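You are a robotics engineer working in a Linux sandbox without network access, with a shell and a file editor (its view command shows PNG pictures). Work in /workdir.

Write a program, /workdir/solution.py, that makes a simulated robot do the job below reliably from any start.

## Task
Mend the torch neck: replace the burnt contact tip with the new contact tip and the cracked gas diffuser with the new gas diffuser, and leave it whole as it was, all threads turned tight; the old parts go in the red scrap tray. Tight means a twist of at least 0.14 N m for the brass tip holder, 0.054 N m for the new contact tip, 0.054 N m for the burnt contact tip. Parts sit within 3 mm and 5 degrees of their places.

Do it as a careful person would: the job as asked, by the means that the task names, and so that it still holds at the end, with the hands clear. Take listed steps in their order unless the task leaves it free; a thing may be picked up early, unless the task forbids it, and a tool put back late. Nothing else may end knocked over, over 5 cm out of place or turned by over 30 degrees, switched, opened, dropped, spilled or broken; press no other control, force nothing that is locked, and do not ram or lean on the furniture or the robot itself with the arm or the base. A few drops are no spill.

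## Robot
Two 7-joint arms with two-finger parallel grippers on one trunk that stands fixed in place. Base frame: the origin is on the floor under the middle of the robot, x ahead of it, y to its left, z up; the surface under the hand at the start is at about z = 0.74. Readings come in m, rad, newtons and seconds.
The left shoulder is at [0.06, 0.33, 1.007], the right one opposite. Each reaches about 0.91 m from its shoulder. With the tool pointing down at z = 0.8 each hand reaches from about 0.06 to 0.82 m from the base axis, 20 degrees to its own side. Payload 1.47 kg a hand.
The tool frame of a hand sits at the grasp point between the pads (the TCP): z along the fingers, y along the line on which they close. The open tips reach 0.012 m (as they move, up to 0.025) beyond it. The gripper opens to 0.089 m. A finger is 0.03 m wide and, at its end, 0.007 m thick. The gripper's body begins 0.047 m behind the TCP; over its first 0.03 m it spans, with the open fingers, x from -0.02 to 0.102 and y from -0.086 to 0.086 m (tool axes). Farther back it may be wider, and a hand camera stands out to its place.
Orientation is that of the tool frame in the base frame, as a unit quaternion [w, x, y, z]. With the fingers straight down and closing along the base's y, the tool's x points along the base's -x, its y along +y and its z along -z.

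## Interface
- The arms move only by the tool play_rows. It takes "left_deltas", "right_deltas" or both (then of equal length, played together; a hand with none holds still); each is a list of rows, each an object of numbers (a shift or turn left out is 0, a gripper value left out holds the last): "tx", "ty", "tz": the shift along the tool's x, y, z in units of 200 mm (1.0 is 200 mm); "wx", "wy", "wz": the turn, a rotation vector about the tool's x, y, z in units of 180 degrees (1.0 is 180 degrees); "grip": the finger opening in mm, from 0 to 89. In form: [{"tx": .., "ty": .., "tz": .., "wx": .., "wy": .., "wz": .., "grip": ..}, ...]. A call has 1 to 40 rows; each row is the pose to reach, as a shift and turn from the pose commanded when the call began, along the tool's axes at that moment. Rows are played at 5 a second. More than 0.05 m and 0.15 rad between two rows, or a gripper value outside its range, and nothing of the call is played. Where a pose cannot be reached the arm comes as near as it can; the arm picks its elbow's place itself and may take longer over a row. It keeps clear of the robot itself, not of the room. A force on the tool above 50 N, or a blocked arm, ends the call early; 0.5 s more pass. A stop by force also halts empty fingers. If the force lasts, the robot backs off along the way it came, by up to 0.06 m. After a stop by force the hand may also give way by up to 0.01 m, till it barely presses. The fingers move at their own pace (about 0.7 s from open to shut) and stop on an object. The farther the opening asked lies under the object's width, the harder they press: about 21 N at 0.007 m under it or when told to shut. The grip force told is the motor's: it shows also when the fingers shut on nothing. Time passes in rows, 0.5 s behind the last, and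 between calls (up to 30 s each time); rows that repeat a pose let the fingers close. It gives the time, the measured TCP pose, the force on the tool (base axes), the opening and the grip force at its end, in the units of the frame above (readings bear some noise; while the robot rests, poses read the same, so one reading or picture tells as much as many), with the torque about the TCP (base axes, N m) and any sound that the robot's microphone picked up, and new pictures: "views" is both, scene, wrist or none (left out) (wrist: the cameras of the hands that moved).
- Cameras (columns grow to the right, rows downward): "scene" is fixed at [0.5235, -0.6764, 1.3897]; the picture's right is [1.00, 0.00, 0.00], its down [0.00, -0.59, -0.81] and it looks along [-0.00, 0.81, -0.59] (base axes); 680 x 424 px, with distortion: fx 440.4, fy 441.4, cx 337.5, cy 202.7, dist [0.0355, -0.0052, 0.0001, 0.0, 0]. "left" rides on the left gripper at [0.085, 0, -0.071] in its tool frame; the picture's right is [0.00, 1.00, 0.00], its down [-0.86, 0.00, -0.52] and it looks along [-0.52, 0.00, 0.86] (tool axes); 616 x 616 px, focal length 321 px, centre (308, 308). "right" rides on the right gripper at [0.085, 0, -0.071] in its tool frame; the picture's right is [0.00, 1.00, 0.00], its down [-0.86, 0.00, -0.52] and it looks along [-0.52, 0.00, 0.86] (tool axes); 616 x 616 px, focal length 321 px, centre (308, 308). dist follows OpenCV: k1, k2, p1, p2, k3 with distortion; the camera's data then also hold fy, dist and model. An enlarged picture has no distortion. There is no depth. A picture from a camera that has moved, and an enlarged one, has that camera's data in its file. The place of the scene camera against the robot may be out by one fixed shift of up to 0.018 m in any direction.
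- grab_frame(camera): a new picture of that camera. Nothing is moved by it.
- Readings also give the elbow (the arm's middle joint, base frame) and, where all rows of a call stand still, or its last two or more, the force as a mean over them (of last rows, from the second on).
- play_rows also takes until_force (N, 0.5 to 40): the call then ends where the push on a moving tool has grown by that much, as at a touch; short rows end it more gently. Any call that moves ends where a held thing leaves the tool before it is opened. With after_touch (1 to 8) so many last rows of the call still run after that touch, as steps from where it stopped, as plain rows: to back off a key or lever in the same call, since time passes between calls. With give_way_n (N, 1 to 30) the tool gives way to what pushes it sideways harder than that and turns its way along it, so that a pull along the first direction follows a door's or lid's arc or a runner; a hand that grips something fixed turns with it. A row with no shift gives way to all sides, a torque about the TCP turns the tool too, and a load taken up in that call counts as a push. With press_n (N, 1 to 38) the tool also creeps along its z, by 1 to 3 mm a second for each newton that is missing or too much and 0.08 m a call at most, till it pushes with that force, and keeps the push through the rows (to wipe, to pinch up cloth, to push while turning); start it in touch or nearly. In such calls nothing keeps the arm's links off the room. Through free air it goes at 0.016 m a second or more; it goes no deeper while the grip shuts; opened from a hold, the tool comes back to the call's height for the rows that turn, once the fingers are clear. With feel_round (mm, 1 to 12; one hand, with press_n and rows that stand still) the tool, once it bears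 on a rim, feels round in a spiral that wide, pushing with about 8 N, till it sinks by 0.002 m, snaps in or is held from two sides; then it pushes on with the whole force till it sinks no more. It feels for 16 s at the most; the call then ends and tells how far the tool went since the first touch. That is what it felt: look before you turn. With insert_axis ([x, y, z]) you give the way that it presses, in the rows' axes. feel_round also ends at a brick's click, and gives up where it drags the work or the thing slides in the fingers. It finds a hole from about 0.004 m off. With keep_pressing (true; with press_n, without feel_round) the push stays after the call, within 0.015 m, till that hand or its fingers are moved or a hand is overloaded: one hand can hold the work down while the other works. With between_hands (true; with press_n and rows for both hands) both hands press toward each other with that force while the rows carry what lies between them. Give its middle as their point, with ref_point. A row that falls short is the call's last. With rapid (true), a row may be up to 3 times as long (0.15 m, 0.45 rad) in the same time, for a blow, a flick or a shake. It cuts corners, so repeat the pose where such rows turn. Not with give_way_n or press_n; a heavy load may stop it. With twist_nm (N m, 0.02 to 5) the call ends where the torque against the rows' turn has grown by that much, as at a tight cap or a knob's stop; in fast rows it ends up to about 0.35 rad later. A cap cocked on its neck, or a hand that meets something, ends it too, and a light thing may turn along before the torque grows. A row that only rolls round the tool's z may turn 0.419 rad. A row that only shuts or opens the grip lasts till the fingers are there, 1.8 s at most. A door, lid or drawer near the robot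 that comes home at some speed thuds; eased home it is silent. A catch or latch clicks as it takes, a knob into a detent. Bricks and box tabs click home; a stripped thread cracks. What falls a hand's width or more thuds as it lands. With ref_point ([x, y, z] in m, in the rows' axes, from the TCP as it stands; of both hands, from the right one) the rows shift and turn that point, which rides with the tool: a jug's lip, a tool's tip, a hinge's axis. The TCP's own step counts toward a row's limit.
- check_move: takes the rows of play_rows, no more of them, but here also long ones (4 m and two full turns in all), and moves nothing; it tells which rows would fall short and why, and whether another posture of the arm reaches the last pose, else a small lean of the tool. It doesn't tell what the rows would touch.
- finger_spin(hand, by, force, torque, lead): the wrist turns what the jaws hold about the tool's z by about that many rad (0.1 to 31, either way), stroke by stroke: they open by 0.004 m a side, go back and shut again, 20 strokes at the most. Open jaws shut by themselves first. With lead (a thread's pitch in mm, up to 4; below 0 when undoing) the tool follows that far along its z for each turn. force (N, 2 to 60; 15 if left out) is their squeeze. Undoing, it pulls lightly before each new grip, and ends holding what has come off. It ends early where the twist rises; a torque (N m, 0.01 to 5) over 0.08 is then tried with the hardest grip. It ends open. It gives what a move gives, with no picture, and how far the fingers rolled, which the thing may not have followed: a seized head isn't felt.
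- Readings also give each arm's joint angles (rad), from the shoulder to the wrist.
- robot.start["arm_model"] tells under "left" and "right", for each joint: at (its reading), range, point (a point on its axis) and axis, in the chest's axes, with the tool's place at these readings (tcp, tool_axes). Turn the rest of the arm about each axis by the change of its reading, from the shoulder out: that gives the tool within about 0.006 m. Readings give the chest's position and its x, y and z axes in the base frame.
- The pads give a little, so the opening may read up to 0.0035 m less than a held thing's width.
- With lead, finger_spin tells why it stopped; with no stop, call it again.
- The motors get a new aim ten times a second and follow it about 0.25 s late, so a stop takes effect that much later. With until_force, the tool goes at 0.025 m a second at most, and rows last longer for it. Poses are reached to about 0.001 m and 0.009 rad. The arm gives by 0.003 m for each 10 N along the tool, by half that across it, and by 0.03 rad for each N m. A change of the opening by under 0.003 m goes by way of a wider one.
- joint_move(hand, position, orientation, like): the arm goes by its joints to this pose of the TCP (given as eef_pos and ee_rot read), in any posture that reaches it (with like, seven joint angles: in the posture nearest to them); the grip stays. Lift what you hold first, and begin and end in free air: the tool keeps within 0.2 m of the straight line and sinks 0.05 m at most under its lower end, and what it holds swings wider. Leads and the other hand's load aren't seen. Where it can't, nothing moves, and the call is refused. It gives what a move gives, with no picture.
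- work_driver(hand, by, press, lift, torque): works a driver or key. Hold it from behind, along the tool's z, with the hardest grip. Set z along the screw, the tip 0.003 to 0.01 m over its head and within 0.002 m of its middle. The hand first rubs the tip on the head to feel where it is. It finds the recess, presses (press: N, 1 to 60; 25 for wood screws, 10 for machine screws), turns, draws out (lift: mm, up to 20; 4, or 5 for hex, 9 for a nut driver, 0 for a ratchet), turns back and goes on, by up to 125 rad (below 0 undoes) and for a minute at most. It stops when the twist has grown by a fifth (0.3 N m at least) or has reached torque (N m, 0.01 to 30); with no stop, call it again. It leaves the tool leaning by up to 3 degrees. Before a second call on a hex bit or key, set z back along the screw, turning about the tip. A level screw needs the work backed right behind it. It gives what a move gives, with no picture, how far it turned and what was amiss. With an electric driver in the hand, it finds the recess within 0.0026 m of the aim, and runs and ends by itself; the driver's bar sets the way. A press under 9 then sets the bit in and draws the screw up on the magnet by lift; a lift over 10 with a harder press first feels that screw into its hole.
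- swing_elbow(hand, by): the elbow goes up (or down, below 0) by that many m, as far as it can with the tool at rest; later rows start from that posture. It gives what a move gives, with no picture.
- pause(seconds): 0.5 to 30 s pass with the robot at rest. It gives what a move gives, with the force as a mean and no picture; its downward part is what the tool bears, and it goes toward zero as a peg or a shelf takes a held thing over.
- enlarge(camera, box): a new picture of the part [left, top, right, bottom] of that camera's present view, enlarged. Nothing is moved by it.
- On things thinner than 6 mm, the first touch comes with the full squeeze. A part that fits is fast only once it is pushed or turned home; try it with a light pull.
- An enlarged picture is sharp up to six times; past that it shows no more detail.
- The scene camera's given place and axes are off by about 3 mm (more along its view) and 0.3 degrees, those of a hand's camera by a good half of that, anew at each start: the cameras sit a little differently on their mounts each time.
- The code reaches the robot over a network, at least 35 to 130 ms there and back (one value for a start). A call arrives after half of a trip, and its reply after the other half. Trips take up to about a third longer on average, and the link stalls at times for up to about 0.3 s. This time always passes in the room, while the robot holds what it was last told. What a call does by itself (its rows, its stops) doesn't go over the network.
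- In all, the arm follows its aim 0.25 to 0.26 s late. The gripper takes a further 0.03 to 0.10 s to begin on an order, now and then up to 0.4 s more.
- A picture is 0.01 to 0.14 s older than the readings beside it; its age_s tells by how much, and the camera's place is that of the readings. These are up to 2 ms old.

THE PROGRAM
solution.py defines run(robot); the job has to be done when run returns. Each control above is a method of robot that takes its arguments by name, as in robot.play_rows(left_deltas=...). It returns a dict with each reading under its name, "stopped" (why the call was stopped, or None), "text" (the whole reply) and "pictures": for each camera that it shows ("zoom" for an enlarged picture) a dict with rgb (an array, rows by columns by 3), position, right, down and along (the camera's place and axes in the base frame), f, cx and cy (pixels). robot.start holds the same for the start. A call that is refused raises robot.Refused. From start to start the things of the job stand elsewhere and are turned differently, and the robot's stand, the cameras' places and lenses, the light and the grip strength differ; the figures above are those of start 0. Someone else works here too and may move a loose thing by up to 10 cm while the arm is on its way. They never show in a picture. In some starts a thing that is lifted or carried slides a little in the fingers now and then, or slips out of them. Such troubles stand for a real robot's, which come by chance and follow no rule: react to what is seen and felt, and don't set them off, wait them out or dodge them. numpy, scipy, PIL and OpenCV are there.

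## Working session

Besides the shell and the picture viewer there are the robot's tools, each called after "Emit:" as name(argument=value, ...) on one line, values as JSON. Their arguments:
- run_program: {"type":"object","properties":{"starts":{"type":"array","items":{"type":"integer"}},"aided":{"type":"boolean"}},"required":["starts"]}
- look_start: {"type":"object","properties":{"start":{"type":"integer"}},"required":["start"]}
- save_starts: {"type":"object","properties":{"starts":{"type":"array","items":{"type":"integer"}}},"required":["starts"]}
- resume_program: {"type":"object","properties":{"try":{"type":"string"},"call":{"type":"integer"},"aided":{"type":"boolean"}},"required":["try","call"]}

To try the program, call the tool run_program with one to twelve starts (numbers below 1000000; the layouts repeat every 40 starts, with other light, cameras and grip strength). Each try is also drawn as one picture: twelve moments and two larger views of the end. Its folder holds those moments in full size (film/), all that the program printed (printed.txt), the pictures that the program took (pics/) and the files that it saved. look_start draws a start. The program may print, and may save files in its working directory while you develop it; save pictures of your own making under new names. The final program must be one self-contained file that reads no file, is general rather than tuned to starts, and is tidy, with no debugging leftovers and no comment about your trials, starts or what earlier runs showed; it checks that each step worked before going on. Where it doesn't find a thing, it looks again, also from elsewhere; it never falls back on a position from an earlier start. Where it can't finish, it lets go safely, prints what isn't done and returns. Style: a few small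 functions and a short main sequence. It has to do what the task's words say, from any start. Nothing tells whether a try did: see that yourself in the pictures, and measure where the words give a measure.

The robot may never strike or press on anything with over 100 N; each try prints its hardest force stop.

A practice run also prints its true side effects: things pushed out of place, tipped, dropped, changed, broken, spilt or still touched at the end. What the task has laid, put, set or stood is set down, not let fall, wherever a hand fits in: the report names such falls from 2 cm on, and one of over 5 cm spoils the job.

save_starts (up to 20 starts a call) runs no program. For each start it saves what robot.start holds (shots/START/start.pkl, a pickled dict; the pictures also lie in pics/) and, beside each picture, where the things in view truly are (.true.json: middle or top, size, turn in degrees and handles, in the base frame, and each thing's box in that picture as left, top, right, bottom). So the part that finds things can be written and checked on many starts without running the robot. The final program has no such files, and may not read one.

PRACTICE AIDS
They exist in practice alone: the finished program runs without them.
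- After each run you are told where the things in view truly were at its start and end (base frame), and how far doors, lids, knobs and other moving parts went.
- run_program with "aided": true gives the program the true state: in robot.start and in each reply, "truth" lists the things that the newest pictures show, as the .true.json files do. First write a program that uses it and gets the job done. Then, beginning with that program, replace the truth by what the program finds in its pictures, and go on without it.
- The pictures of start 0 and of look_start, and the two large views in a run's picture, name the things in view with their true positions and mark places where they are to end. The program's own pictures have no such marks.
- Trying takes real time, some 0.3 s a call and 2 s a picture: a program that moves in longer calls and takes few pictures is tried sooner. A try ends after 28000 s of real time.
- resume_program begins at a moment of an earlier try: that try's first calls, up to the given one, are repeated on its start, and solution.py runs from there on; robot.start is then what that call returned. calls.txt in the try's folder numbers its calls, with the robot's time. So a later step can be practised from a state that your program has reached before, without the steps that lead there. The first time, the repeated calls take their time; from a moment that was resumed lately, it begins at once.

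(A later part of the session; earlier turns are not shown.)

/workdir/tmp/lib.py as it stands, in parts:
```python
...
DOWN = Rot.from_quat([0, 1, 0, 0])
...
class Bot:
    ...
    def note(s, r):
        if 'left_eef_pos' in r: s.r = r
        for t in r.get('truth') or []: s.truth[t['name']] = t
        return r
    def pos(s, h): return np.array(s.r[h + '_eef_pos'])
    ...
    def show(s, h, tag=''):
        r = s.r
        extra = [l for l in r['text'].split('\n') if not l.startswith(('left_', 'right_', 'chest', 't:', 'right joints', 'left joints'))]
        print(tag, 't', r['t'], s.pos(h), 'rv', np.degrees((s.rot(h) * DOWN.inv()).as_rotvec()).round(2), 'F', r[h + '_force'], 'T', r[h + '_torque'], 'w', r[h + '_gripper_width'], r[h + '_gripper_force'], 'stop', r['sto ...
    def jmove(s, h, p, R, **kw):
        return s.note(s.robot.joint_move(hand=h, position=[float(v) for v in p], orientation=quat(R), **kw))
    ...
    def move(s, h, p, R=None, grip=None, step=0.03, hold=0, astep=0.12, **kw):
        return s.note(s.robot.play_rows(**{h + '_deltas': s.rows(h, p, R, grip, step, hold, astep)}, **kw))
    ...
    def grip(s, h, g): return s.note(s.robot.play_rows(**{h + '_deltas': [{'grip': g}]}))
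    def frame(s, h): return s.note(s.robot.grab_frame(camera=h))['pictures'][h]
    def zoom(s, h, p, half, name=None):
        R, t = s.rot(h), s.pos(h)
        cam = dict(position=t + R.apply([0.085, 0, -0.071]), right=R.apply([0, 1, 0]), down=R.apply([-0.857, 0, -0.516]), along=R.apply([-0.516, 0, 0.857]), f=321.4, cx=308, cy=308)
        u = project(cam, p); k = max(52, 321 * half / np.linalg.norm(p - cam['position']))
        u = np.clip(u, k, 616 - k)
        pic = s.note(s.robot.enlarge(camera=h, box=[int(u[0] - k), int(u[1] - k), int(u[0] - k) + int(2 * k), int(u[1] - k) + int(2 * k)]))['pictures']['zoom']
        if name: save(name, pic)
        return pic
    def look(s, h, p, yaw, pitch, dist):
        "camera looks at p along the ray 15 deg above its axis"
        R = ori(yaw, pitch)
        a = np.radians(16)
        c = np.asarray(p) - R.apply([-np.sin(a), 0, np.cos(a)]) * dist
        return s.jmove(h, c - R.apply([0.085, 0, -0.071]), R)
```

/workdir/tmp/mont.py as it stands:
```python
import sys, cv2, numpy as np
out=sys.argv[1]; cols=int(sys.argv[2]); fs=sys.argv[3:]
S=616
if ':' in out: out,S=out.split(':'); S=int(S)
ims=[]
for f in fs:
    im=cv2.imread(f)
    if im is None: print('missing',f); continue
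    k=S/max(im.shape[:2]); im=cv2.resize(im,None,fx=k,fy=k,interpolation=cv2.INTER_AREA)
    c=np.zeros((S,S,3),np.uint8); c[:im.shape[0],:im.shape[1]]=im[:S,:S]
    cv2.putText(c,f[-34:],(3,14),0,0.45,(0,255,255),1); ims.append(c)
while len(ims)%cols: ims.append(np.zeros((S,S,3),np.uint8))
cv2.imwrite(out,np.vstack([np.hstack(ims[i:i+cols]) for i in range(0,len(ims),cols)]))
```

View /workdir/tmp/a.png

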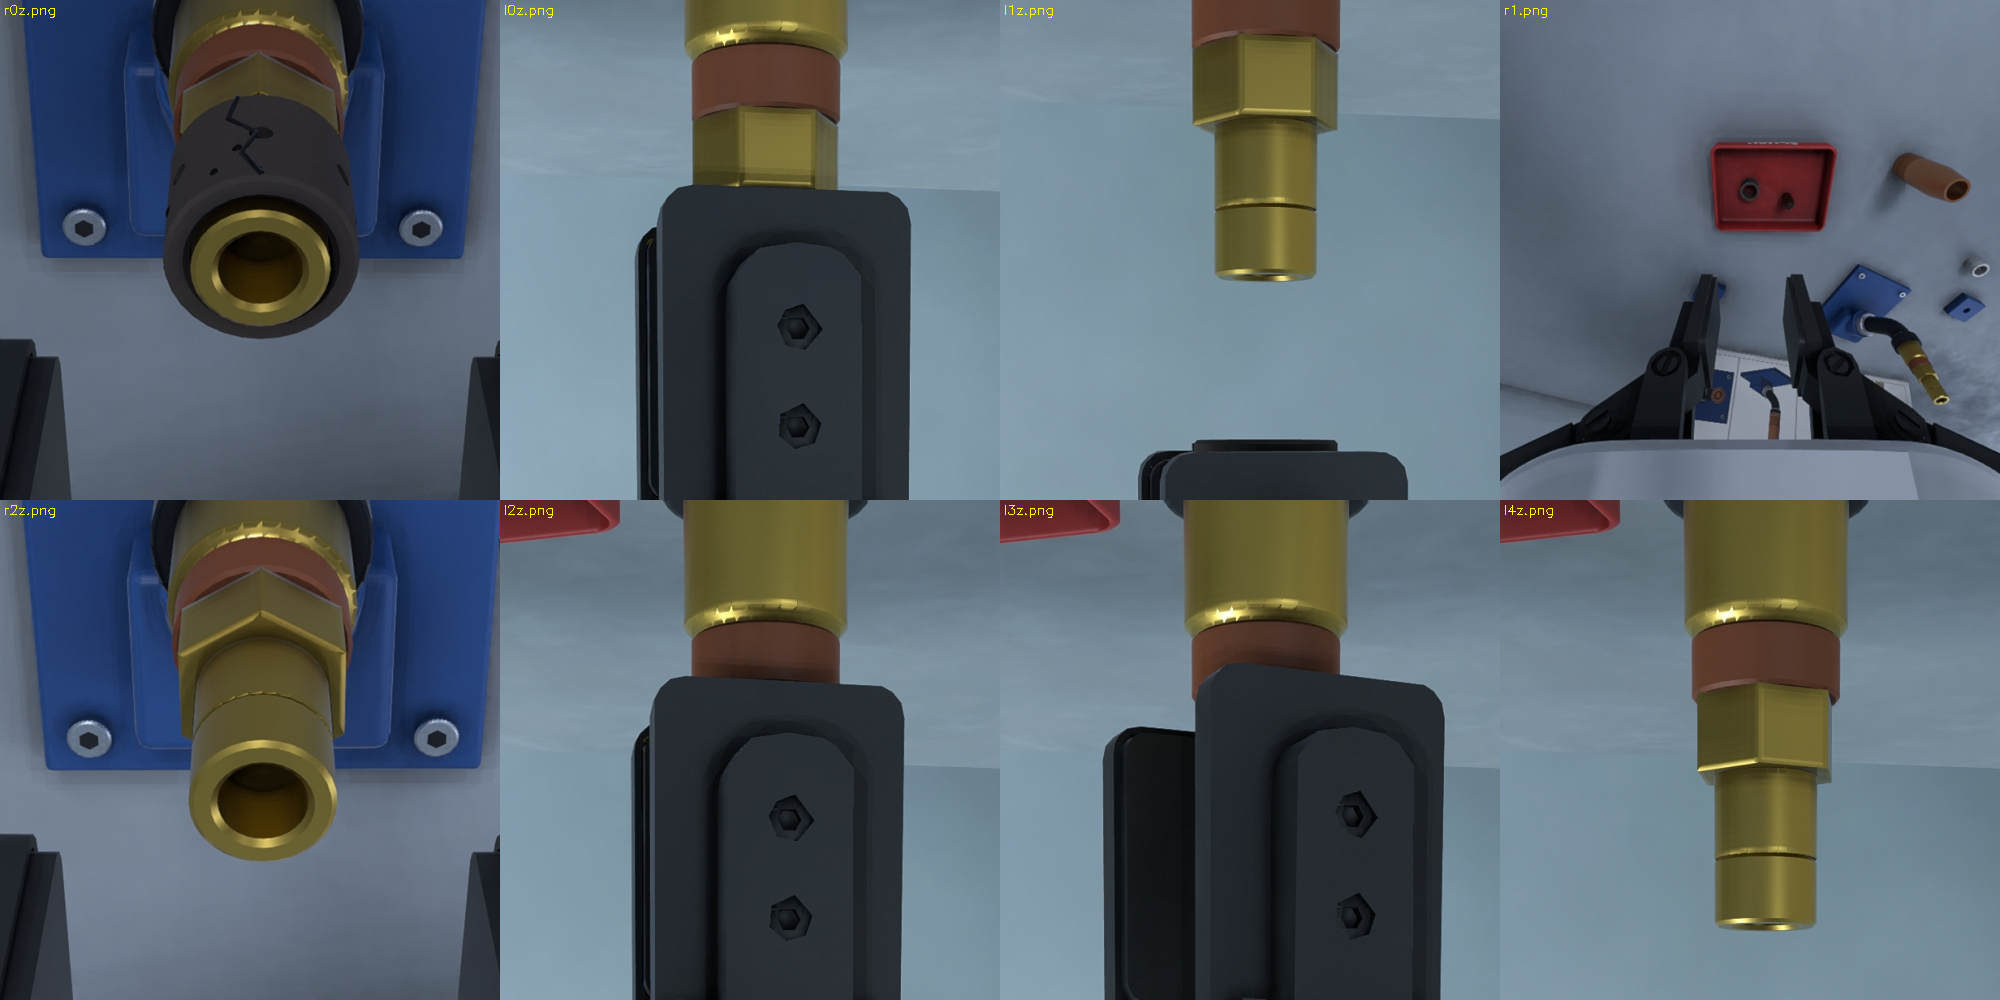

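```bash
cd /workdir; tail -9 runs/007_start0/calls.txt; cat > tmp/e5.py <<'E'
def run(robot):
    b = Bot(robot)
    T = np.array([0.595, 0, 0])
    def tq():
        z = []
        for i in range(3):
            r = b.note(robot.pause(seconds=3)); z.append(r['right_torque'][2])
        return z
    print(tq())
    for i in range(22):
        b.note(robot.play_rows(right_deltas=[{'wz': 1.5/180}, {'wz': 3/180}]))
        b.show('right', str(tq()))
        if i % 3 == 2:
            b.frame('left'); print(b.truth['brass tip holder'])
E
cat tmp/lib.py tmp/e5.py > solution.py
```

```text
81 199.6 s enlarge
82 201.2 s play_rows
83 202.4 s play_rows
84 202.4 s enlarge
85 213.4 s finger_spin
86 213.5 s enlarge
87 214.5 s play_rows
88 216.3 s play_rows
89 216.3 s enlarge
```

Emit:
resume_program(try="007_start0", call=83, aided=true)

```text
start 0: the program ran to its end; ended at 472 s after 98 calls; force stops 0; side effects: neck holder is still touched; picture: runs/008_start0/film.png
truly, at the start (base frame, m): new gas diffuser middle [0.503, 0.086, 0.749], turned 62.0 degrees; new contact tip middle [0.532, 0.311, 0.756], turned -14.0 degrees; copper nozzle middle [0.595, 0.0, 0.879], turned -90.0 degrees; burnt contact tip middle [0.595, 0.0, 0.904], turned -90.0 degrees; neck scrap tray top [0.532, -0.197, 0.744], turned -63.0 degrees
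truly, at the end (base frame, m): brown insulator middle [0.595, 0.0, 0.86], turned -90.0 degrees; new gas diffuser middle [0.503, 0.086, 0.749], turned 62.0 degrees; brass tip holder middle [0.595, 0.0, 0.879], turned -108.0 degrees; new contact tip middle [0.532, 0.311, 0.756], turned -14.0 degrees; copper nozzle middle [0.449, -0.08, 0.78], turned -90.0 degrees; burnt contact tip middle [0.533, -0.177, 0.76], turned -76.0 degrees; cracked gas diffuser middle [0.542, -0.217, 0.753], turned -63.0 degrees; neck scrap tray top [0.532, -0.197, 0.744], turned -63.0 degrees; red scrap tray middle [0.532, -0.197, 0.752], turned -63.0 degrees; leaflet middle [0.869, 0.013, 0.873], turned -78.0 degrees
t_top_z': [0.864, 0.894]}
[0.08, 0.06, 0.14] t 331.5 [0.5945 0.0002 0.8895] rv [  0.     0.12 -29.55] F [-0.9, 3.8, -0.5] T [0.13, 0.05, 0.14] w 0.0188 20.5 stop None []
[0.11, 0.08, 0.06] t 343.1 [0.5944 0.0004 0.8895] rv [  0.12   0.12 -32.41] F [-1.6, 3.2, 0.1] T [0.03, 0.11, 0.06] w 0.0193 20.8 stop None []
[0.09, 0.08, 0.1] t 354.8 [0.5945 0.0003 0.8895] rv [  0.12  -0.23 -35.38] F [0.8, 4.3, 0.1] T [0.12, -0.06, 0.1] w 0.0195 21.1 stop None []
{'name': 'brass tip holder', 'centre': [0.595, 0.0, 0.879], 'size': [0.017, 0.02, 0.03], 'yaw': -108.0, 'tilt': 0, 'foot_top_z': [0.864, 0.894]}
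[0.09, 0.06, 0.01] t 366.7 [0.5947 0.0001 0.8896] rv [  0.35   0.   -38.54] F [0.8, 4.9, -0.1] T [0.05, 0.08, 0.01] w 0.0195 21.5 stop None []
[0.06, 0.07, 0.05] t 378.3 [0.595  0.     0.8895] rv [  0.47   0.   -41.47] F [0.1, 2.9, 0.9] T [0.09, 0.03, 0.05] w 0.0195 20.2 stop None []
[0.09, 0.08, 0.04] t 390.0 [ 0.5953 -0.0003  0.8895] rv [  0.35  -0.12 -44.67] F [0.5, 3.0, 0.0] T [0.04, 0.1, 0.04] w 0.02 20.8 stop None []
{'name': 'brass tip holder', 'centre': [0.595, 0.0, 0.879], 'size': [0.017, 0.02, 0.03], 'yaw': -109.0, 'tilt': 0, 'foot_top_z': [0.864, 0.894]}
[0.06, 0.0, -0.05] t 401.7 [ 0.5955 -0.0005  0.8895] rv [  0.35   0.   -47.54] F [0.1, 3.6, 0.1] T [0.05, -0.01, -0.05] w 0.02 21.1 stop None []
[0.01, 0.02, -0.04] t 413.4 [ 0.5954 -0.0003  0.8895] rv [  0.24   0.12 -50.67] F [3.9, 5.7, 0.0] T [0.12, -0.12, -0.04] w 0.02 20.8 stop None []
[-0.05, -0.02, -0.01] t 425.1 [ 0.5955 -0.0003  0.8894] rv [  0.12   0.12 -53.85] F [0.2, 3.5, -0.5] T [0.19, -0.01, -0.01] w 0.02 20.7 stop None []
{'name': 'brass tip holder', 'centre': [0.595, 0.0, 0.879], 'size': [0.017, 0.02, 0.03], 'yaw': -109.0, 'tilt': 0, 'foot_top_z': [0.864, 0.894]}
[-0.04, -0.07, -0.05] t 436.8 [ 0.5956 -0.0005  0.8895] rv [  0.12  -0.24 -56.72] F [2.0, 2.7, 0.1] T [0.03, 0.08, -0.05] w 0.0195 20.7 stop None []
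[-0.04, -0.06, -0.08] t 448.5 [ 0.5955 -0.0005  0.8895] rv [  0.24   0.   -59.49] F [3.0, 3.9, -0.5] T [0.18, -0.14, -0.08] w 0.0195 20.6 stop None []
[-0.04, -0.05, -0.01] t 460.1 [ 0.5954 -0.0005  0.8895] rv [  0.12   0.   -62.93] F [3.0, 2.4, -0.4] T [0.03, -0.02, -0.01] w 0.019 20.7 stop None []
{'name': 'brass tip holder', 'centre': [0.595, 0.0, 0.879], 'size': [0.017, 0.02, 0.03], 'yaw': -108.0, 'tilt': 0, 'foot_top_z': [0.864, 0.894]}
[-0.05, -0.09, -0.04] t 471.9 [ 0.5951 -0.0002  0.8895] rv [  0.36  -0.24 -65.76] F [4.7, 3.0, 0.4] T [0.02, 0.02, -0.04] w 0.0187 20.6 stop None []
```

```bash
cd /workdir; cut -c1-220 runs/008_start0/printed.txt
```

```text
[0.01, -0.01, 0.02]
[0.0, 0.02, -0.02] t 226.2 [ 0.5949 -0.      0.8893] rv [ 0.34  0.   -2.75] F [1.0, 3.4, -0.3] T [0.0, 0.08, -0.02] w 0.017 20.5 stop None []
[0.04, 0.09, 0.05] t 237.9 [ 0.5947 -0.      0.8893] rv [ 0.34  0.11 -5.5 ] F [2.2, 3.6, -1.3] T [-0.05, 0.04, 0.05] w 0.017 20.8 stop None []
[0.03, 0.04, 0.01] t 249.5 [0.5947 0.0001 0.8892] rv [ 0.23  0.23 -8.83] F [2.6, 5.8, 0.6] T [0.02, 0.06, 0.01] w 0.0173 20.5 stop None []
{'name': 'brass tip holder', 'centre': [0.595, 0.0, 0.879], 'size': [0.017, 0.02, 0.03], 'yaw': -98.0, 'tilt': 0, 'foot_top_z': [0.864, 0.894]}
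[0.07, 0.03, 0.05] t 261.3 [0.5945 0.0001 0.8892] rv [  0.23  -0.11 -11.36] F [2.2, 5.1, 0.3] T [0.03, -0.04, 0.05] w 0.0173 20.7 stop None []
[0.1, 0.16, 0.13] t 273.0 [0.5943 0.     0.8892] rv [  0.46  -0.23 -14.59] F [0.8, 4.8, -0.2] T [0.07, 0.02, 0.13] w 0.0173 20.7 stop None []
[0.1, 0.13, 0.11] t 284.6 [0.5942 0.0001 0.8892] rv [  0.35  -0.12 -17.49] F [0.1, 4.4, 0.3] T [0.04, 0.08, 0.11] w 0.0177 20.7 stop None []
{'name': 'brass tip holder', 'centre': [0.595, 0.0, 0.879], 'size': [0.017, 0.02, 0.03], 'yaw': -105.0, 'tilt': 0, 'foot_top_z': [0.864, 0.894]}
[0.12, 0.1, 0.08] t 296.4 [0.5943 0.0001 0.8893] rv [  0.35  -0.12 -20.62] F [1.4, 3.7, 0.8] T [0.09, -0.02, 0.08] w 0.0182 21.2 stop None []
[0.12, 0.15, 0.1] t 308.1 [0.5944 0.0001 0.8894] rv [  0.35  -0.12 -23.54] F [0.3, 4.4, -0.9] T [0.07, 0.12, 0.1] w 0.0183 21.0 stop None []
[0.04, 0.1, 0.09] t 319.7 [0.5945 0.0002 0.8894] rv [  0.    0.  -26.6] F [0.4, 3.5, -0.1] T [0.02, 0.06, 0.09] w 0.0188 20.9 stop None []
{'name': 'brass tip holder', 'centre': [0.595, 0.0, 0.879], 'size': [0.017, 0.02, 0.03], 'yaw': -107.0, 'tilt': 0, 'foot_top_z': [0.864, 0.894]}
[0.08, 0.06, 0.14] t 331.5 [0.5945 0.0002 0.8895] rv [  0.     0.12 -29.55] F [-0.9, 3.8, -0.5] T [0.13, 0.05, 0.14] w 0.0188 20.5 stop None []
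[0.11, 0.08, 0.06] t 343.1 [0.5944 0.0004 0.8895] rv [  0.12   0.12 -32.41] F [-1.6, 3.2, 0.1] T [0.03, 0.11, 0.06] w 0.0193 20.8 stop None []
[0.09, 0.08, 0.1] t 354.8 [0.5945 0.0003 0.8895] rv [  0.12  -0.23 -35.38] F [0.8, 4.3, 0.1] T [0.12, -0.06, 0.1] w 0.0195 21.1 stop None []
{'name': 'brass tip holder', 'centre': [0.595, 0.0, 0.879], 'size': [0.017, 0.02, 0.03], 'yaw': -108.0, 'tilt': 0, 'foot_top_z': [0.864, 0.894]}
[0.09, 0.06, 0.01] t 366.7 [0.5947 0.0001 0.8896] rv [  0.35   0.   -38.54] F [0.8, 4.9, -0.1] T [0.05, 0.08, 0.01] w 0.0195 21.5 stop None []
[0.06, 0.07, 0.05] t 378.3 [0.595  0.     0.8895] rv [  0.47   0.   -41.47] F [0.1, 2.9, 0.9] T [0.09, 0.03, 0.05] w 0.0195 20.2 stop None []
[0.09, 0.08, 0.04] t 390.0 [ 0.5953 -0.0003  0.8895] rv [  0.35  -0.12 -44.67] F [0.5, 3.0, 0.0] T [0.04, 0.1, 0.04] w 0.02 20.8 stop None []
{'name': 'brass tip holder', 'centre': [0.595, 0.0, 0.879], 'size': [0.017, 0.02, 0.03], 'yaw': -109.0, 'tilt': 0, 'foot_top_z': [0.864, 0.894]}
[0.06, 0.0, -0.05] t 401.7 [ 0.5955 -0.0005  0.8895] rv [  0.35   0.   -47.54] F [0.1, 3.6, 0.1] T [0.05, -0.01, -0.05] w 0.02 21.1 stop None []
[0.01, 0.02, -0.04] t 413.4 [ 0.5954 -0.0003  0.8895] rv [  0.24   0.12 -50.67] F [3.9, 5.7, 0.0] T [0.12, -0.12, -0.04] w 0.02 20.8 stop None []
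[-0.05, -0.02, -0.01] t 425.1 [ 0.5955 -0.0003  0.8894] rv [  0.12   0.12 -53.85] F [0.2, 3.5, -0.5] T [0.19, -0.01, -0.01] w 0.02 20.7 stop None []
{'name': 'brass tip holder', 'centre': [0.595, 0.0, 0.879], 'size': [0.017, 0.02, 0.03], 'yaw': -109.0, 'tilt': 0, 'foot_top_z': [0.864, 0.894]}
[-0.04, -0.07, -0.05] t 436.8 [ 0.5956 -0.0005  0.8895] rv [  0.12  -0.24 -56.72] F [2.0, 2.7, 0.1] T [0.03, 0.08, -0.05] w 0.0195 20.7 stop None []
[-0.04, -0.06, -0.08] t 448.5 [ 0.5955 -0.0005  0.8895] rv [  0.24   0.   -59.49] F [3.0, 3.9, -0.5] T [0.18, -0.14, -0.08] w 0.0195 20.6 stop None []
[-0.04, -0.05, -0.01] t 460.1 [ 0.5954 -0.0005  0.8895] rv [  0.12   0.   -62.93] F [3.0, 2.4, -0.4] T [0.03, -0.02, -0.01] w 0.019 20.7 stop None []
{'name': 'brass tip holder', 'centre': [0.595, 0.0, 0.879], 'size': [0.017, 0.02, 0.03], 'yaw': -108.0, 'tilt': 0, 'foot_top_z': [0.864, 0.894]}
[-0.05, -0.09, -0.04] t 471.9 [ 0.5951 -0.0002  0.8895] rv [  0.36  -0.24 -65.76] F [4.7, 3.0, 0.4] T [0.02, 0.02, -0.04] w 0.0187 20.6 stop None []
```

```bash
cd /workdir; cat > tmp/e6.py <<'E'
def run(robot):
    b = Bot(robot)
    r = robot.pause(seconds=2); print(r['text']); print([k for k in r])
    for tq in (0.1, 0.15, 0.2, 0.2, 0.25, 0.3, 0.4, 0.6):
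        b.note(robot.finger_spin(hand='right', by=1.0, lead=1.25, force=30, torque=tq)); b.show('right', 'spin %s' % tq)
        b.frame('left'); print(b.truth['brass tip holder'])
E
cat tmp/lib.py tmp/e6.py > solution.py
```

```text
(no output)
```

Emit:
resume_program(try="007_start0", call=83, aided=true)

```text
start 0: the program ran to its end; ended at 288 s after 17 calls; force stops 0; side effects: none; picture: runs/009_start0/film.png
truly, at the start (base frame, m): new gas diffuser middle [0.503, 0.086, 0.749], turned 62.0 degrees; new contact tip middle [0.532, 0.311, 0.756], turned -14.0 degrees; copper nozzle middle [0.595, 0.0, 0.879], turned -90.0 degrees; burnt contact tip middle [0.595, 0.0, 0.904], turned -90.0 degrees; neck scrap tray top [0.532, -0.197, 0.744], turned -63.0 degrees
truly, at the end (base frame, m): brown insulator middle [0.595, 0.0, 0.86], turned -90.0 degrees; new gas diffuser middle [0.503, 0.086, 0.749], turned 62.0 degrees; brass tip holder middle [0.595, 0.0, 0.879], turned -107.0 degrees; new contact tip middle [0.532, 0.311, 0.756], turned -14.0 degrees; copper nozzle middle [0.449, -0.08, 0.78], turned -90.0 degrees; burnt contact tip middle [0.533, -0.177, 0.76], turned -76.0 degrees; cracked gas diffuser middle [0.542, -0.217, 0.753], turned -63.0 degrees; neck scrap tray top [0.532, -0.197, 0.744], turned -63.0 degrees; red scrap tray middle [0.532, -0.197, 0.752], turned -63.0 degrees; leaflet middle [0.869, 0.013, 0.873], turned -78.0 degrees
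sked for']
{'name': 'brass tip holder', 'centre': [0.595, 0.0, 0.879], 'size': [0.017, 0.02, 0.03], 'yaw': -97.0, 'tilt': 0, 'foot_top_z': [0.864, 0.894]}
spin 0.2 t 239.1 [0.5952 0.0001 0.8893] rv [  0.11  -0.11 -11.93] F [-0.3, 0.3, -0.4] T [0.0, 0.02, -0.01] w 0.0276 0.1 stop the twist at the wrist rose to the torque asked for ['fingers rolled: 0.017', 'strokes: 2', 'stopped: the twist at the wrist rose to the torque asked for']
{'name': 'brass tip holder', 'centre': [0.595, 0.0, 0.879], 'size': [0.017, 0.02, 0.03], 'yaw': -103.0, 'tilt': 0, 'foot_top_z': [0.864, 0.894]}
spin 0.2 t 250.4 [ 0.5954 -0.      0.8894] rv [  0.11  -0.11 -14.93] F [0.4, 0.1, 0.7] T [0.03, 0.01, 0.03] w 0.0276 0.0 stop the twist at the wrist rose to the torque asked for ['fingers rolled: 0.035', 'strokes: 2', 'stopped: the twist at the wrist rose to the torque asked for']
{'name': 'brass tip holder', 'centre': [0.595, 0.0, 0.879], 'size': [0.017, 0.02, 0.03], 'yaw': -106.0, 'tilt': 0, 'foot_top_z': [0.864, 0.894]}
spin 0.25 t 261.7 [0.5949 0.0002 0.8894] rv [  0.12  -0.12 -17.49] F [-0.3, 0.3, 0.5] T [0.0, -0.03, -0.01] w 0.0276 0.1 stop the twist at the wrist rose to the torque asked for ['fingers rolled: 0.017', 'strokes: 2', 'stopped: the twist at the wrist rose to the torque asked for']
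{'name': 'brass tip holder', 'centre': [0.595, 0.0, 0.879], 'size': [0.017, 0.02, 0.03], 'yaw': -106.0, 'tilt': 0, 'foot_top_z': [0.864, 0.894]}
spin 0.3 t 273.3 [0.5946 0.0003 0.8894] rv [  0.12   0.   -18.3 ] F [-0.4, 0.2, -0.1] T [0.02, -0.03, 0.0] w 0.0276 0.1 stop the twist at the wrist rose to the torque asked for ['fingers rolled: 0.017', 'strokes: 2', 'stopped: the twist at the wrist rose to the torque asked for']
{'name': 'brass tip holder', 'centre': [0.595, 0.0, 0.879], 'size': [0.017, 0.02, 0.03], 'yaw': -106.0, 'tilt': 0, 'foot_top_z': [0.864, 0.894]}
spin 0.4 t 280.4 [ 0.5951 -0.      0.8892] rv [  0.12   0.   -75.87] F [-0.1, -1.4, 0.2] T [-0.03, -0.01, 0.02] w 0.0276 0.2 stop None ['fingers rolled: 0.995', 'strokes: 1']
{'name': 'brass tip holder', 'centre': [0.595, 0.0, 0.879], 'size': [0.017, 0.02, 0.03], 'yaw': -107.0, 'tilt': 0, 'foot_top_z': [0.864, 0.894]}
spin 0.6 t 287.4 [0.5952 0.0002 0.889 ] rv [   0.      0.   -133.33] F [0.4, 0.7, 0.0] T [-0.01, -0.04, -0.05] w 0.0272 0.0 stop None ['fingers rolled: 0.995', 'strokes: 1']
{'name': 'brass tip holder', 'centre': [0.595, 0.0, 0.879], 'size': [0.017, 0.02, 0.03], 'yaw': -107.0, 'tilt': 0, 'foot_top_z': [0.864, 0.894]}
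```

```bash
cd /workdir; cut -c1-420 runs/009_start0/printed.txt
```

```text
t: 206.4
left_eef_pos: [0.5747, 0.1153, 0.9617]
left_ee_rot: [0.412, 0.542, 0.646, -0.345]
left_force: [-0.2, 0.6, -0.3]
left_mean force: [0.23, -0.06, -0.05]
left_torque: [-0.02, -0.02, 0.02]
left_gripper_width: 0.0889
left_gripper_force: 0.2
left_joint angles: [0.099, 0.22, -0.045, 2.093, 1.388, 1.124, 0.923]
left_elbow: [0.1726, 0.323, 1.281]
right_eef_pos: [0.595, -0.0, 0.8893]
right_ee_rot: [0.001, -0.002, 1.0, 0.002]
right_force: [1.9, 2.0, -0.7]
right_mean force: [1.23, 2.37, -0.12]
right_torque: [-0.01, 0.02, 0.01]
right_gripper_width: 0.017
right_gripper_force: 20.7
right_joint angles: [-0.101, 0.86, 1.002, 1.384, -0.728, 1.281, -2.206]
right_elbow: [0.3067, -0.3116, 1.1727]
chest position: [-0.0001, 0.0001, 1.0071]
chest axes: [[1.0, 0.0, 0.0], [0.0, 1.0, -0.0001], [0.0, 0.0001, 1.0]]
['stopped', 'text', 't', 'left_eef_pos', 'left_ee_rot', 'left_force', 'left_mean force', 'left_torque', 'left_gripper_width', 'left_gripper_force', 'left_joint angles', 'left_elbow', 'right_eef_pos', 'right_ee_rot', 'right_force', 'right_mean force', 'right_torque', 'right_gripper_width', 'right_gripper_force', 'right_joint angles', 'right_elbow', 'chest position', 'chest axes', 'truth', 'pictures']
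spin 0.1 t 217.0 [0.595  0.0001 0.8893] rv [ 0.23 -0.11 -3.44] F [0.1, -0.6, -0.2] T [0.04, 0.01, 0.02] w 0.0276 0.1 stop the twist at the wrist rose to the torque asked for ['fingers rolled: 0.035', 'strokes: 2', 'stopped: the twist at the wrist rose to the torque asked for']
{'name': 'brass tip holder', 'centre': [0.595, 0.0, 0.879], 'size': [0.017, 0.02, 0.03], 'yaw': -94.0, 'tilt': 0, 'foot_top_z': [0.864, 0.894]}
spin 0.15 t 228.0 [0.5951 0.0001 0.8893] rv [ 0.23 -0.11 -7.45] F [0.1, 0.0, 0.0] T [0.01, 0.02, -0.02] w 0.0276 0.0 stop the twist at the wrist rose to the torque asked for ['fingers rolled: 0.035', 'strokes: 2', 'stopped: the twist at the wrist rose to the torque asked for']
{'name': 'brass tip holder', 'centre': [0.595, 0.0, 0.879], 'size': [0.017, 0.02, 0.03], 'yaw': -97.0, 'tilt': 0, 'foot_top_z': [0.864, 0.894]}
spin 0.2 t 239.1 [0.5952 0.0001 0.8893] rv [  0.11  -0.11 -11.93] F [-0.3, 0.3, -0.4] T [0.0, 0.02, -0.01] w 0.0276 0.1 stop the twist at the wrist rose to the torque asked for ['fingers rolled: 0.017', 'strokes: 2', 'stopped: the twist at the wrist rose to the torque asked for']
{'name': 'brass tip holder', 'centre': [0.595, 0.0, 0.879], 'size': [0.017, 0.02, 0.03], 'yaw': -103.0, 'tilt': 0, 'foot_top_z': [0.864, 0.894]}
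spin 0.2 t 250.4 [ 0.5954 -0.      0.8894] rv [  0.11  -0.11 -14.93] F [0.4, 0.1, 0.7] T [0.03, 0.01, 0.03] w 0.0276 0.0 stop the twist at the wrist rose to the torque asked for ['fingers rolled: 0.035', 'strokes: 2', 'stopped: the twist at the wrist rose to the torque asked for']
{'name': 'brass tip holder', 'centre': [0.595, 0.0, 0.879], 'size': [0.017, 0.02, 0.03], 'yaw': -106.0, 'tilt': 0, 'foot_top_z': [0.864, 0.894]}
spin 0.25 t 261.7 [0.5949 0.0002 0.8894] rv [  0.12  -0.12 -17.49] F [-0.3, 0.3, 0.5] T [0.0, -0.03, -0.01] w 0.0276 0.1 stop the twist at the wrist rose to the torque asked for ['fingers rolled: 0.017', 'strokes: 2', 'stopped: the twist at the wrist rose to the torque asked for']
{'name': 'brass tip holder', 'centre': [0.595, 0.0, 0.879], 'size': [0.017, 0.02, 0.03], 'yaw': -106.0, 'tilt': 0, 'foot_top_z': [0.864, 0.894]}
spin 0.3 t 273.3 [0.5946 0.0003 0.8894] rv [  0.12   0.   -18.3 ] F [-0.4, 0.2, -0.1] T [0.02, -0.03, 0.0] w 0.0276 0.1 stop the twist at the wrist rose to the torque asked for ['fingers rolled: 0.017', 'strokes: 2', 'stopped: the twist at the wrist rose to the torque asked for']
{'name': 'brass tip holder', 'centre': [0.595, 0.0, 0.879], 'size': [0.017, 0.02, 0.03], 'yaw': -106.0, 'tilt': 0, 'foot_top_z': [0.864, 0.894]}
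spin 0.4 t 280.4 [ 0.5951 -0.      0.8892] rv [  0.12   0.   -75.87] F [-0.1, -1.4, 0.2] T [-0.03, -0.01, 0.02] w 0.0276 0.2 stop None ['fingers rolled: 0.995', 'strokes: 1']
{'name': 'brass tip holder', 'centre': [0.595, 0.0, 0.879], 'size': [0.017, 0.02, 0.03], 'yaw': -107.0, 'tilt': 0, 'foot_top_z': [0.864, 0.894]}
spin 0.6 t 287.4 [0.5952 0.0002 0.889 ] rv [   0.      0.   -133.33] F [0.4, 0.7, 0.0] T [-0.01, -0.04, -0.05] w 0.0272 0.0 stop None ['fingers rolled: 0.995', 'strokes: 1']
{'name': 'brass tip holder', 'centre': [0.595, 0.0, 0.879], 'size': [0.017, 0.02, 0.03], 'yaw': -107.0, 'tilt': 0, 'foot_top_z': [0.864, 0.894]}
```

```bash
cd /workdir; cat > tmp/e7.py <<'E'
def run(robot):
    b = Bot(robot)
    T = np.array([0.595, 0, 0])
    def tr(*ns):
        for n in ns: print('   ', b.truth.get(n))
    def goto(h, p, R, **kw):
        b.move(h, p, R, **kw); b.move(h, p, R)
    b.move('right', [0.55, -0.25, 1.0])
    b.move('left', b.pos('left') + [0, 0.05, 0.05])
    b.look('right', T + [0, 0, 0.895], 80, 65, 0.24); b.show('right')
    D = np.array([0.503, 0.086, 0])
    b.jmove('left', D + [0, 0, 0.95], DOWN)
    goto('left', D + [0, 0, 0.80], DOWN, grip=35); b.show('left')
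    goto('left', D + [0, 0, 0.770], DOWN, step=0.01); b.show('left')
    b.grip('left', 12); b.show('left', 'grip')
    b.move('left', D + [0, 0, 0.95], DOWN)
    goto('left', T + [0, 0, 0.932], DOWN); b.show('left')
    b.zoom('left', T + [0, 0, 0.905], 0.025, 'a0'); b.zoom('right', T + [0, 0, 0.895], 0.03, 'a1')
    b.move('left', T + [0, 0, 0.898], DOWN, step=0.002, until_force=4); b.show('left', 'put')
    b.zoom('right', T + [0, 0, 0.885], 0.03, 'a2')
    b.grip('left', 30)
    b.move('left', T + [0, 0, 0.96], DOWN, step=0.015)
    b.zoom('right', T + [0, 0, 0.885], 0.03, 'a3'); tr('new gas diffuser')
    P = np.array([0.532, 0.311, 0])
    b.move('left', P + [0, 0, 0.96], DOWN)
    goto('left', P + [0, 0, 0.81], DOWN, grip=30); b.show('left')
    goto('left', P + [0, 0, 0.776], DOWN, step=0.01); b.show('left')
    b.grip('left', 0); b.show('left', 'grip')
    b.move('left', P + [0, 0, 0.96], DOWN)
    goto('left', T + [0, 0, 0.936], DOWN); b.show('left')
    b.zoom('left', T + [0, 0, 0.905], 0.02, 'a4'); b.zoom('right', T + [0, 0, 0.9], 0.02, 'a5'); tr('new contact tip')
    b.move('left', T + [0, 0, 0.922], DOWN, step=0.001, until_force=3); b.show('left', 'put')
    b.zoom('right', T + [0, 0, 0.9], 0.02, 'a6'); tr('new contact tip')
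    b.note(robot.finger_spin(hand='left', by=6.28, lead=1.25, force=20, torque=0.075)); b.show('left', 'spin')
    b.zoom('right', T + [0, 0, 0.9], 0.02, 'a7'); tr('new contact tip')
    b.note(robot.finger_spin(hand='left', by=31, lead=1.25, force=20, torque=0.075)); b.show('left', 'spin')
    b.zoom('right', T + [0, 0, 0.9], 0.02, 'a8'); tr('new contact tip', 'brass tip holder')
    for tq in (0.075, 0.1, 0.12, 0.15, 0.2, 0.3):
        b.note(robot.finger_spin(hand='left', by=1.0, lead=1.25, force=30, torque=tq)); b.show('left', 'spin %s' % tq)
        b.frame('right'); tr('new contact tip', 'brass tip holder')
E
cat tmp/lib.py tmp/e7.py > solution.py
```

```text
(no output)
```

Emit:
resume_program(try="007_start0", call=89, aided=true)

```text
start 0: the program ran to its end; ended at 440 s after 48 calls; force stops 0; side effects: none; picture: runs/010_start0/film.png
truly, at the start (base frame, m): new gas diffuser middle [0.503, 0.086, 0.749], turned 62.0 degrees; new contact tip middle [0.532, 0.311, 0.756], turned -14.0 degrees; copper nozzle middle [0.595, 0.0, 0.879], turned -90.0 degrees; burnt contact tip middle [0.595, 0.0, 0.904], turned -90.0 degrees; neck scrap tray top [0.532, -0.197, 0.744], turned -63.0 degrees
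truly, at the end (base frame, m): brown insulator middle [0.595, 0.0, 0.86], turned -90.0 degrees; new gas diffuser middle [0.595, 0.0, 0.883], turned 55.0 degrees; brass tip holder middle [0.595, 0.0, 0.879], turned -102.0 degrees; new contact tip middle [0.595, 0.0, 0.904], turned -12.0 degrees; copper nozzle middle [0.449, -0.08, 0.78], turned -90.0 degrees; burnt contact tip middle [0.533, -0.177, 0.76], turned -76.0 degrees; cracked gas diffuser middle [0.542, -0.217, 0.753], turned -63.0 degrees; neck scrap tray top [0.532, -0.197, 0.744], turned -63.0 degrees; red scrap tray middle [0.532, -0.197, 0.752], turned -63.0 degrees; leaflet middle [0.869, 0.013, 0.873], turned -78.0 degrees
.58 40.24] F [0.4, -0.2, -0.4] T [-0.03, 0.04, 0.0] w 0.0188 0.0 stop the twist at the wrist rose to the torque asked for ['fingers rolled: 0.262', 'strokes: 2', 'stopped: the twist at the wrist rose to the torque asked for']
    {'name': 'new contact tip', 'centre': [0.595, 0.0, 0.904], 'size': [0.012, 0.012, 0.033], 'yaw': -12.0, 'tilt': 0, 'foot_top_z': [0.887, 0.92]}
    {'name': 'brass tip holder', 'centre': [0.595, 0.0, 0.879], 'size': [0.017, 0.02, 0.03], 'yaw': -102.0, 'tilt': 0, 'foot_top_z': [0.864, 0.894]}
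spin 0.12 t 399.9 [0.5957 0.0001 0.9245] rv [ 0.   -0.57 -8.02] F [0.1, 0.3, 0.0] T [-0.01, 0.02, 0.04] w 0.0188 0.0 stop the twist at the wrist rose to the torque asked for ['fingers rolled: 0.855', 'strokes: 2', 'stopped: the twist at the wrist rose to the torque asked for']
    {'name': 'new contact tip', 'centre': [0.595, 0.0, 0.904], 'size': [0.012, 0.012, 0.033], 'yaw': -12.0, 'tilt': 0, 'foot_top_z': [0.887, 0.92]}
    {'name': 'brass tip holder', 'centre': [0.595, 0.0, 0.879], 'size': [0.017, 0.02, 0.03], 'yaw': -102.0, 'tilt': 0, 'foot_top_z': [0.864, 0.894]}
spin 0.15 t 414.5 [ 0.5961 -0.0002  0.9242] rv [ -0.12  -0.46 -20.39] F [-0.7, 0.0, 0.6] T [0.01, -0.03, -0.01] w 0.0188 0.1 stop None ['fingers rolled: 0.995', 'strokes: 1']
    {'name': 'new contact tip', 'centre': [0.595, 0.0, 0.904], 'size': [0.012, 0.012, 0.033], 'yaw': -12.0, 'tilt': 0, 'foot_top_z': [0.887, 0.92]}
    {'name': 'brass tip holder', 'centre': [0.595, 0.0, 0.879], 'size': [0.017, 0.02, 0.03], 'yaw': -102.0, 'tilt': 0, 'foot_top_z': [0.864, 0.894]}
spin 0.2 t 427.9 [0.5955 0.0003 0.9244] rv [ -0.23  -0.46 -22.48] F [0.8, -1.0, 0.6] T [0.0, -0.01, 0.0] w 0.0188 0.0 stop None ['fingers rolled: 0.995', 'strokes: 1']
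    {'name': 'new contact tip', 'centre': [0.595, 0.0, 0.904], 'size': [0.012, 0.012, 0.033], 'yaw': -12.0, 'tilt': 0, 'foot_top_z': [0.887, 0.92]}
    {'name': 'brass tip holder', 'centre': [0.595, 0.0, 0.879], 'size': [0.017, 0.02, 0.03], 'yaw': -102.0, 'tilt': 0, 'foot_top_z': [0.864, 0.894]}
spin 0.3 t 440.1 [0.5967 0.     0.9242] rv [ -0.35  -0.35 -18.89] F [-0.3, 0.5, 0.6] T [0.0, 0.02, 0.01] w 0.0188 0.1 stop None ['fingers rolled: 0.995', 'strokes: 1']
    {'name': 'new contact tip', 'centre': [0.595, 0.0, 0.904], 'size': [0.012, 0.012, 0.033], 'yaw': -12.0, 'tilt': 0, 'foot_top_z': [0.887, 0.92]}
    {'name': 'brass tip holder', 'centre': [0.595, 0.0, 0.879], 'size': [0.017, 0.02, 0.03], 'yaw': -102.0, 'tilt': 0, 'foot_top_z': [0.864, 0.894]}
```

```bash
cd /workdir/runs/010_start0; cut -c1-300 printed.txt | sed "s/'size.*'yaw/'yaw/"; python3 ../../tmp/mont.py ../../tmp/a.png:500 3 a?.png
```

```text
 t 226.3 [ 0.5714 -0.1344  0.9801] rv [ 44.95 -53.42  70.75] F [-0.3, 0.6, 0.3] T [0.0, 0.0, 0.0] w 0.0336 0.0 stop None []
 t 233.6 [0.5038 0.0858 0.8   ] rv [ 0.23  0.11 -0.23] F [-0.3, -0.4, -0.3] T [0.02, 0.01, 0.0] w 0.0352 0.1 stop None []
 t 235.7 [0.5033 0.0861 0.7702] rv [-0.34 -0.34  0.11] F [0.6, 0.4, -0.1] T [0.01, 0.01, 0.07] w 0.0352 0.0 stop None []
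grip t 237.2 [0.5034 0.086  0.77  ] rv [-0.34  0.23  0.11] F [-0.2, 0.4, -1.0] T [-0.02, 0.0, 0.01] w 0.0192 20.6 stop None []
 t 241.5 [ 0.595  -0.0004  0.9322] rv [0.   0.   0.23] F [0.0, 0.8, 0.2] T [0.0, 0.02, 0.03] w 0.0192 21.2 stop None []
put t 244.0 [ 0.5956 -0.0001  0.9229] rv [ 0.    0.   -0.34] F [-0.3, 0.5, 0.0] T [-0.02, -0.02, 0.02] w 0.0192 20.7 stop stopped in row 8 (left hand): the force on the tool changed by as much as was asked; the commanded pose now lies on the row's line, as far along as the tool got ["stopped in row 
    {'name': 'new gas diffuser', 'centre': [0.595, 0.0, 0.883], 'yaw': 55.0, 'tilt': 0, 'foot_top_z': [0.874, 0.892]}
 t 251.6 [0.5319 0.3123 0.8104] rv [ 0.34 -0.46  0.34] F [0.6, 0.5, -0.7] T [-0.02, 0.02, 0.01] w 0.0293 0.0 stop None []
 t 253.7 [0.5319 0.3117 0.7764] rv [-0.34  0.34 -0.23] F [1.1, 0.7, -0.3] T [-0.05, -0.02, -0.01] w 0.0293 0.1 stop None []
grip t 254.9 [0.5322 0.3114 0.7765] rv [ 0.    0.   -0.11] F [-0.1, 0.6, -0.2] T [0.02, -0.02, -0.02] w 0.0123 21.2 stop None []
 t 260.6 [0.5954 0.0006 0.9364] rv [ 0.    0.   -0.34] F [0.1, -0.2, 0.4] T [0.03, -0.01, -0.01] w 0.0115 21.2 stop None []
    {'name': 'new contact tip', 'centre': [0.595, 0.0, 0.916], 'yaw': -13.0, 'tilt': 0, 'foot_top_z': [0.899, 0.932]}
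put t 263.0 [0.5954 0.0002 0.9294] rv [0.   0.   0.23] F [-0.3, -0.8, 0.5] T [-0.01, -0.03, 0.01] w 0.0115 21.3 stop stopped in row 8 (left hand): the force on the tool changed by as much as was asked; the commanded pose now lies on the row's line, as far along as the tool got ["stopped in row 8 (le
    {'name': 'new contact tip', 'centre': [0.595, 0.0, 0.909], 'yaw': -13.0, 'tilt': 0, 'foot_top_z': [0.892, 0.925]}
spin t 288.3 [0.5955 0.0002 0.9287] rv [ 0.11 -0.23  0.11] F [-0.5, 0.8, 0.0] T [-0.01, 0.04, 0.0] w 0.0188 0.1 stop None ['fingers rolled: 6.283', 'strokes: 3']
    {'name': 'new contact tip', 'centre': [0.595, 0.0, 0.907], 'yaw': -12.0, 'tilt': 0, 'foot_top_z': [0.891, 0.924]}
spin t 360.9 [0.595  0.0006 0.9245] rv [-0.12 -0.6  62.01] F [0.8, -0.4, 1.1] T [-0.02, 0.02, -0.01] w 0.0188 0.0 stop the twist at the wrist rose to the torque asked for ['fingers rolled: 18.535', 'strokes: 8', 'stopped: the twist at the wrist rose to the torque asked for']
    {'name': 'new contact tip', 'centre': [0.595, 0.0, 0.904], 'yaw': -12.0, 'tilt': 0, 'foot_top_z': [0.887, 0.92]}
    {'name': 'brass tip holder', 'centre': [0.595, 0.0, 0.879], 'yaw': -102.0, 'tilt': 0, 'foot_top_z': [0.864, 0.894]}
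spin 0.075 t 372.4 [0.5952 0.0007 0.9245] rv [ 0.   -0.6  60.57] F [-0.2, 0.6, -0.4] T [0.04, 0.0, -0.02] w 0.0188 0.1 stop the twist at the wrist rose to the torque asked for ['fingers rolled: 0.017', 'strokes: 2', 'stopped: the twist at the wrist rose to the torque asked for']
    {'name': 'new contact tip', 'centre': [0.595, 0.0, 0.904], 'yaw': -12.0, 'tilt': 0, 'foot_top_z': [0.887, 0.92]}
    {'name': 'brass tip holder', 'centre': [0.595, 0.0, 0.879], 'yaw': -102.0, 'tilt': 0, 'foot_top_z': [0.864, 0.894]}
spin 0.1 t 384.8 [0.5957 0.0008 0.9245] rv [ 0.   -0.58 40.24] F [0.4, -0.2, -0.4] T [-0.03, 0.04, 0.0] w 0.0188 0.0 stop the twist at the wrist rose to the torque asked for ['fingers rolled: 0.262', 'strokes: 2', 'stopped: the twist at the wrist rose to the torque asked for']
    {'name': 'new contact tip', 'centre': [0.595, 0.0, 0.904], 'yaw': -12.0, 'tilt': 0, 'foot_top_z': [0.887, 0.92]}
    {'name': 'brass tip holder', 'centre': [0.595, 0.0, 0.879], 'yaw': -102.0, 'tilt': 0, 'foot_top_z': [0.864, 0.894]}
spin 0.12 t 399.9 [0.5957 0.0001 0.9245] rv [ 0.   -0.57 -8.02] F [0.1, 0.3, 0.0] T [-0.01, 0.02, 0.04] w 0.0188 0.0 stop the twist at the wrist rose to the torque asked for ['fingers rolled: 0.855', 'strokes: 2', 'stopped: the twist at the wrist rose to the torque asked for']
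    {'name': 'new contact tip', 'centre': [0.595, 0.0, 0.904], 'yaw': -12.0, 'tilt': 0, 'foot_top_z': [0.887, 0.92]}
    {'name': 'brass tip holder', 'centre': [0.595, 0.0, 0.879], 'yaw': -102.0, 'tilt': 0, 'foot_top_z': [0.864, 0.894]}
spin 0.15 t 414.5 [ 0.5961 -0.0002  0.9242] rv [ -0.12  -0.46 -20.39] F [-0.7, 0.0, 0.6] T [0.01, -0.03, -0.01] w 0.0188 0.1 stop None ['fingers rolled: 0.995', 'strokes: 1']
    {'name': 'new contact tip', 'centre': [0.595, 0.0, 0.904], 'yaw': -12.0, 'tilt': 0, 'foot_top_z': [0.887, 0.92]}
    {'name': 'brass tip holder', 'centre': [0.595, 0.0, 0.879], 'yaw': -102.0, 'tilt': 0, 'foot_top_z': [0.864, 0.894]}
spin 0.2 t 427.9 [0.5955 0.0003 0.9244] rv [ -0.23  -0.46 -22.48] F [0.8, -1.0, 0.6] T [0.0, -0.01, 0.0] w 0.0188 0.0 stop None ['fingers rolled: 0.995', 'strokes: 1']
    {'name': 'new contact tip', 'centre': [0.595, 0.0, 0.904], 'yaw': -12.0, 'tilt': 0, 'foot_top_z': [0.887, 0.92]}
    {'name': 'brass tip holder', 'centre': [0.595, 0.0, 0.879], 'yaw': -102.0, 'tilt': 0, 'foot_top_z': [0.864, 0.894]}
spin 0.3 t 440.1 [0.5967 0.     0.9242] rv [ -0.35  -0.35 -18.89] F [-0.3, 0.5, 0.6] T [0.0, 0.02, 0.01] w 0.0188 0.1 stop None ['fingers rolled: 0.995', 'strokes: 1']
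    {'name': 'new contact tip', 'centre': [0.595, 0.0, 0.904], 'yaw': -12.0, 'tilt': 0, 'foot_top_z': [0.887, 0.92]}
    {'name': 'brass tip holder', 'centre': [0.595, 0.0, 0.879], 'yaw': -102.0, 'tilt': 0, 'foot_top_z': [0.864, 0.894]}
```

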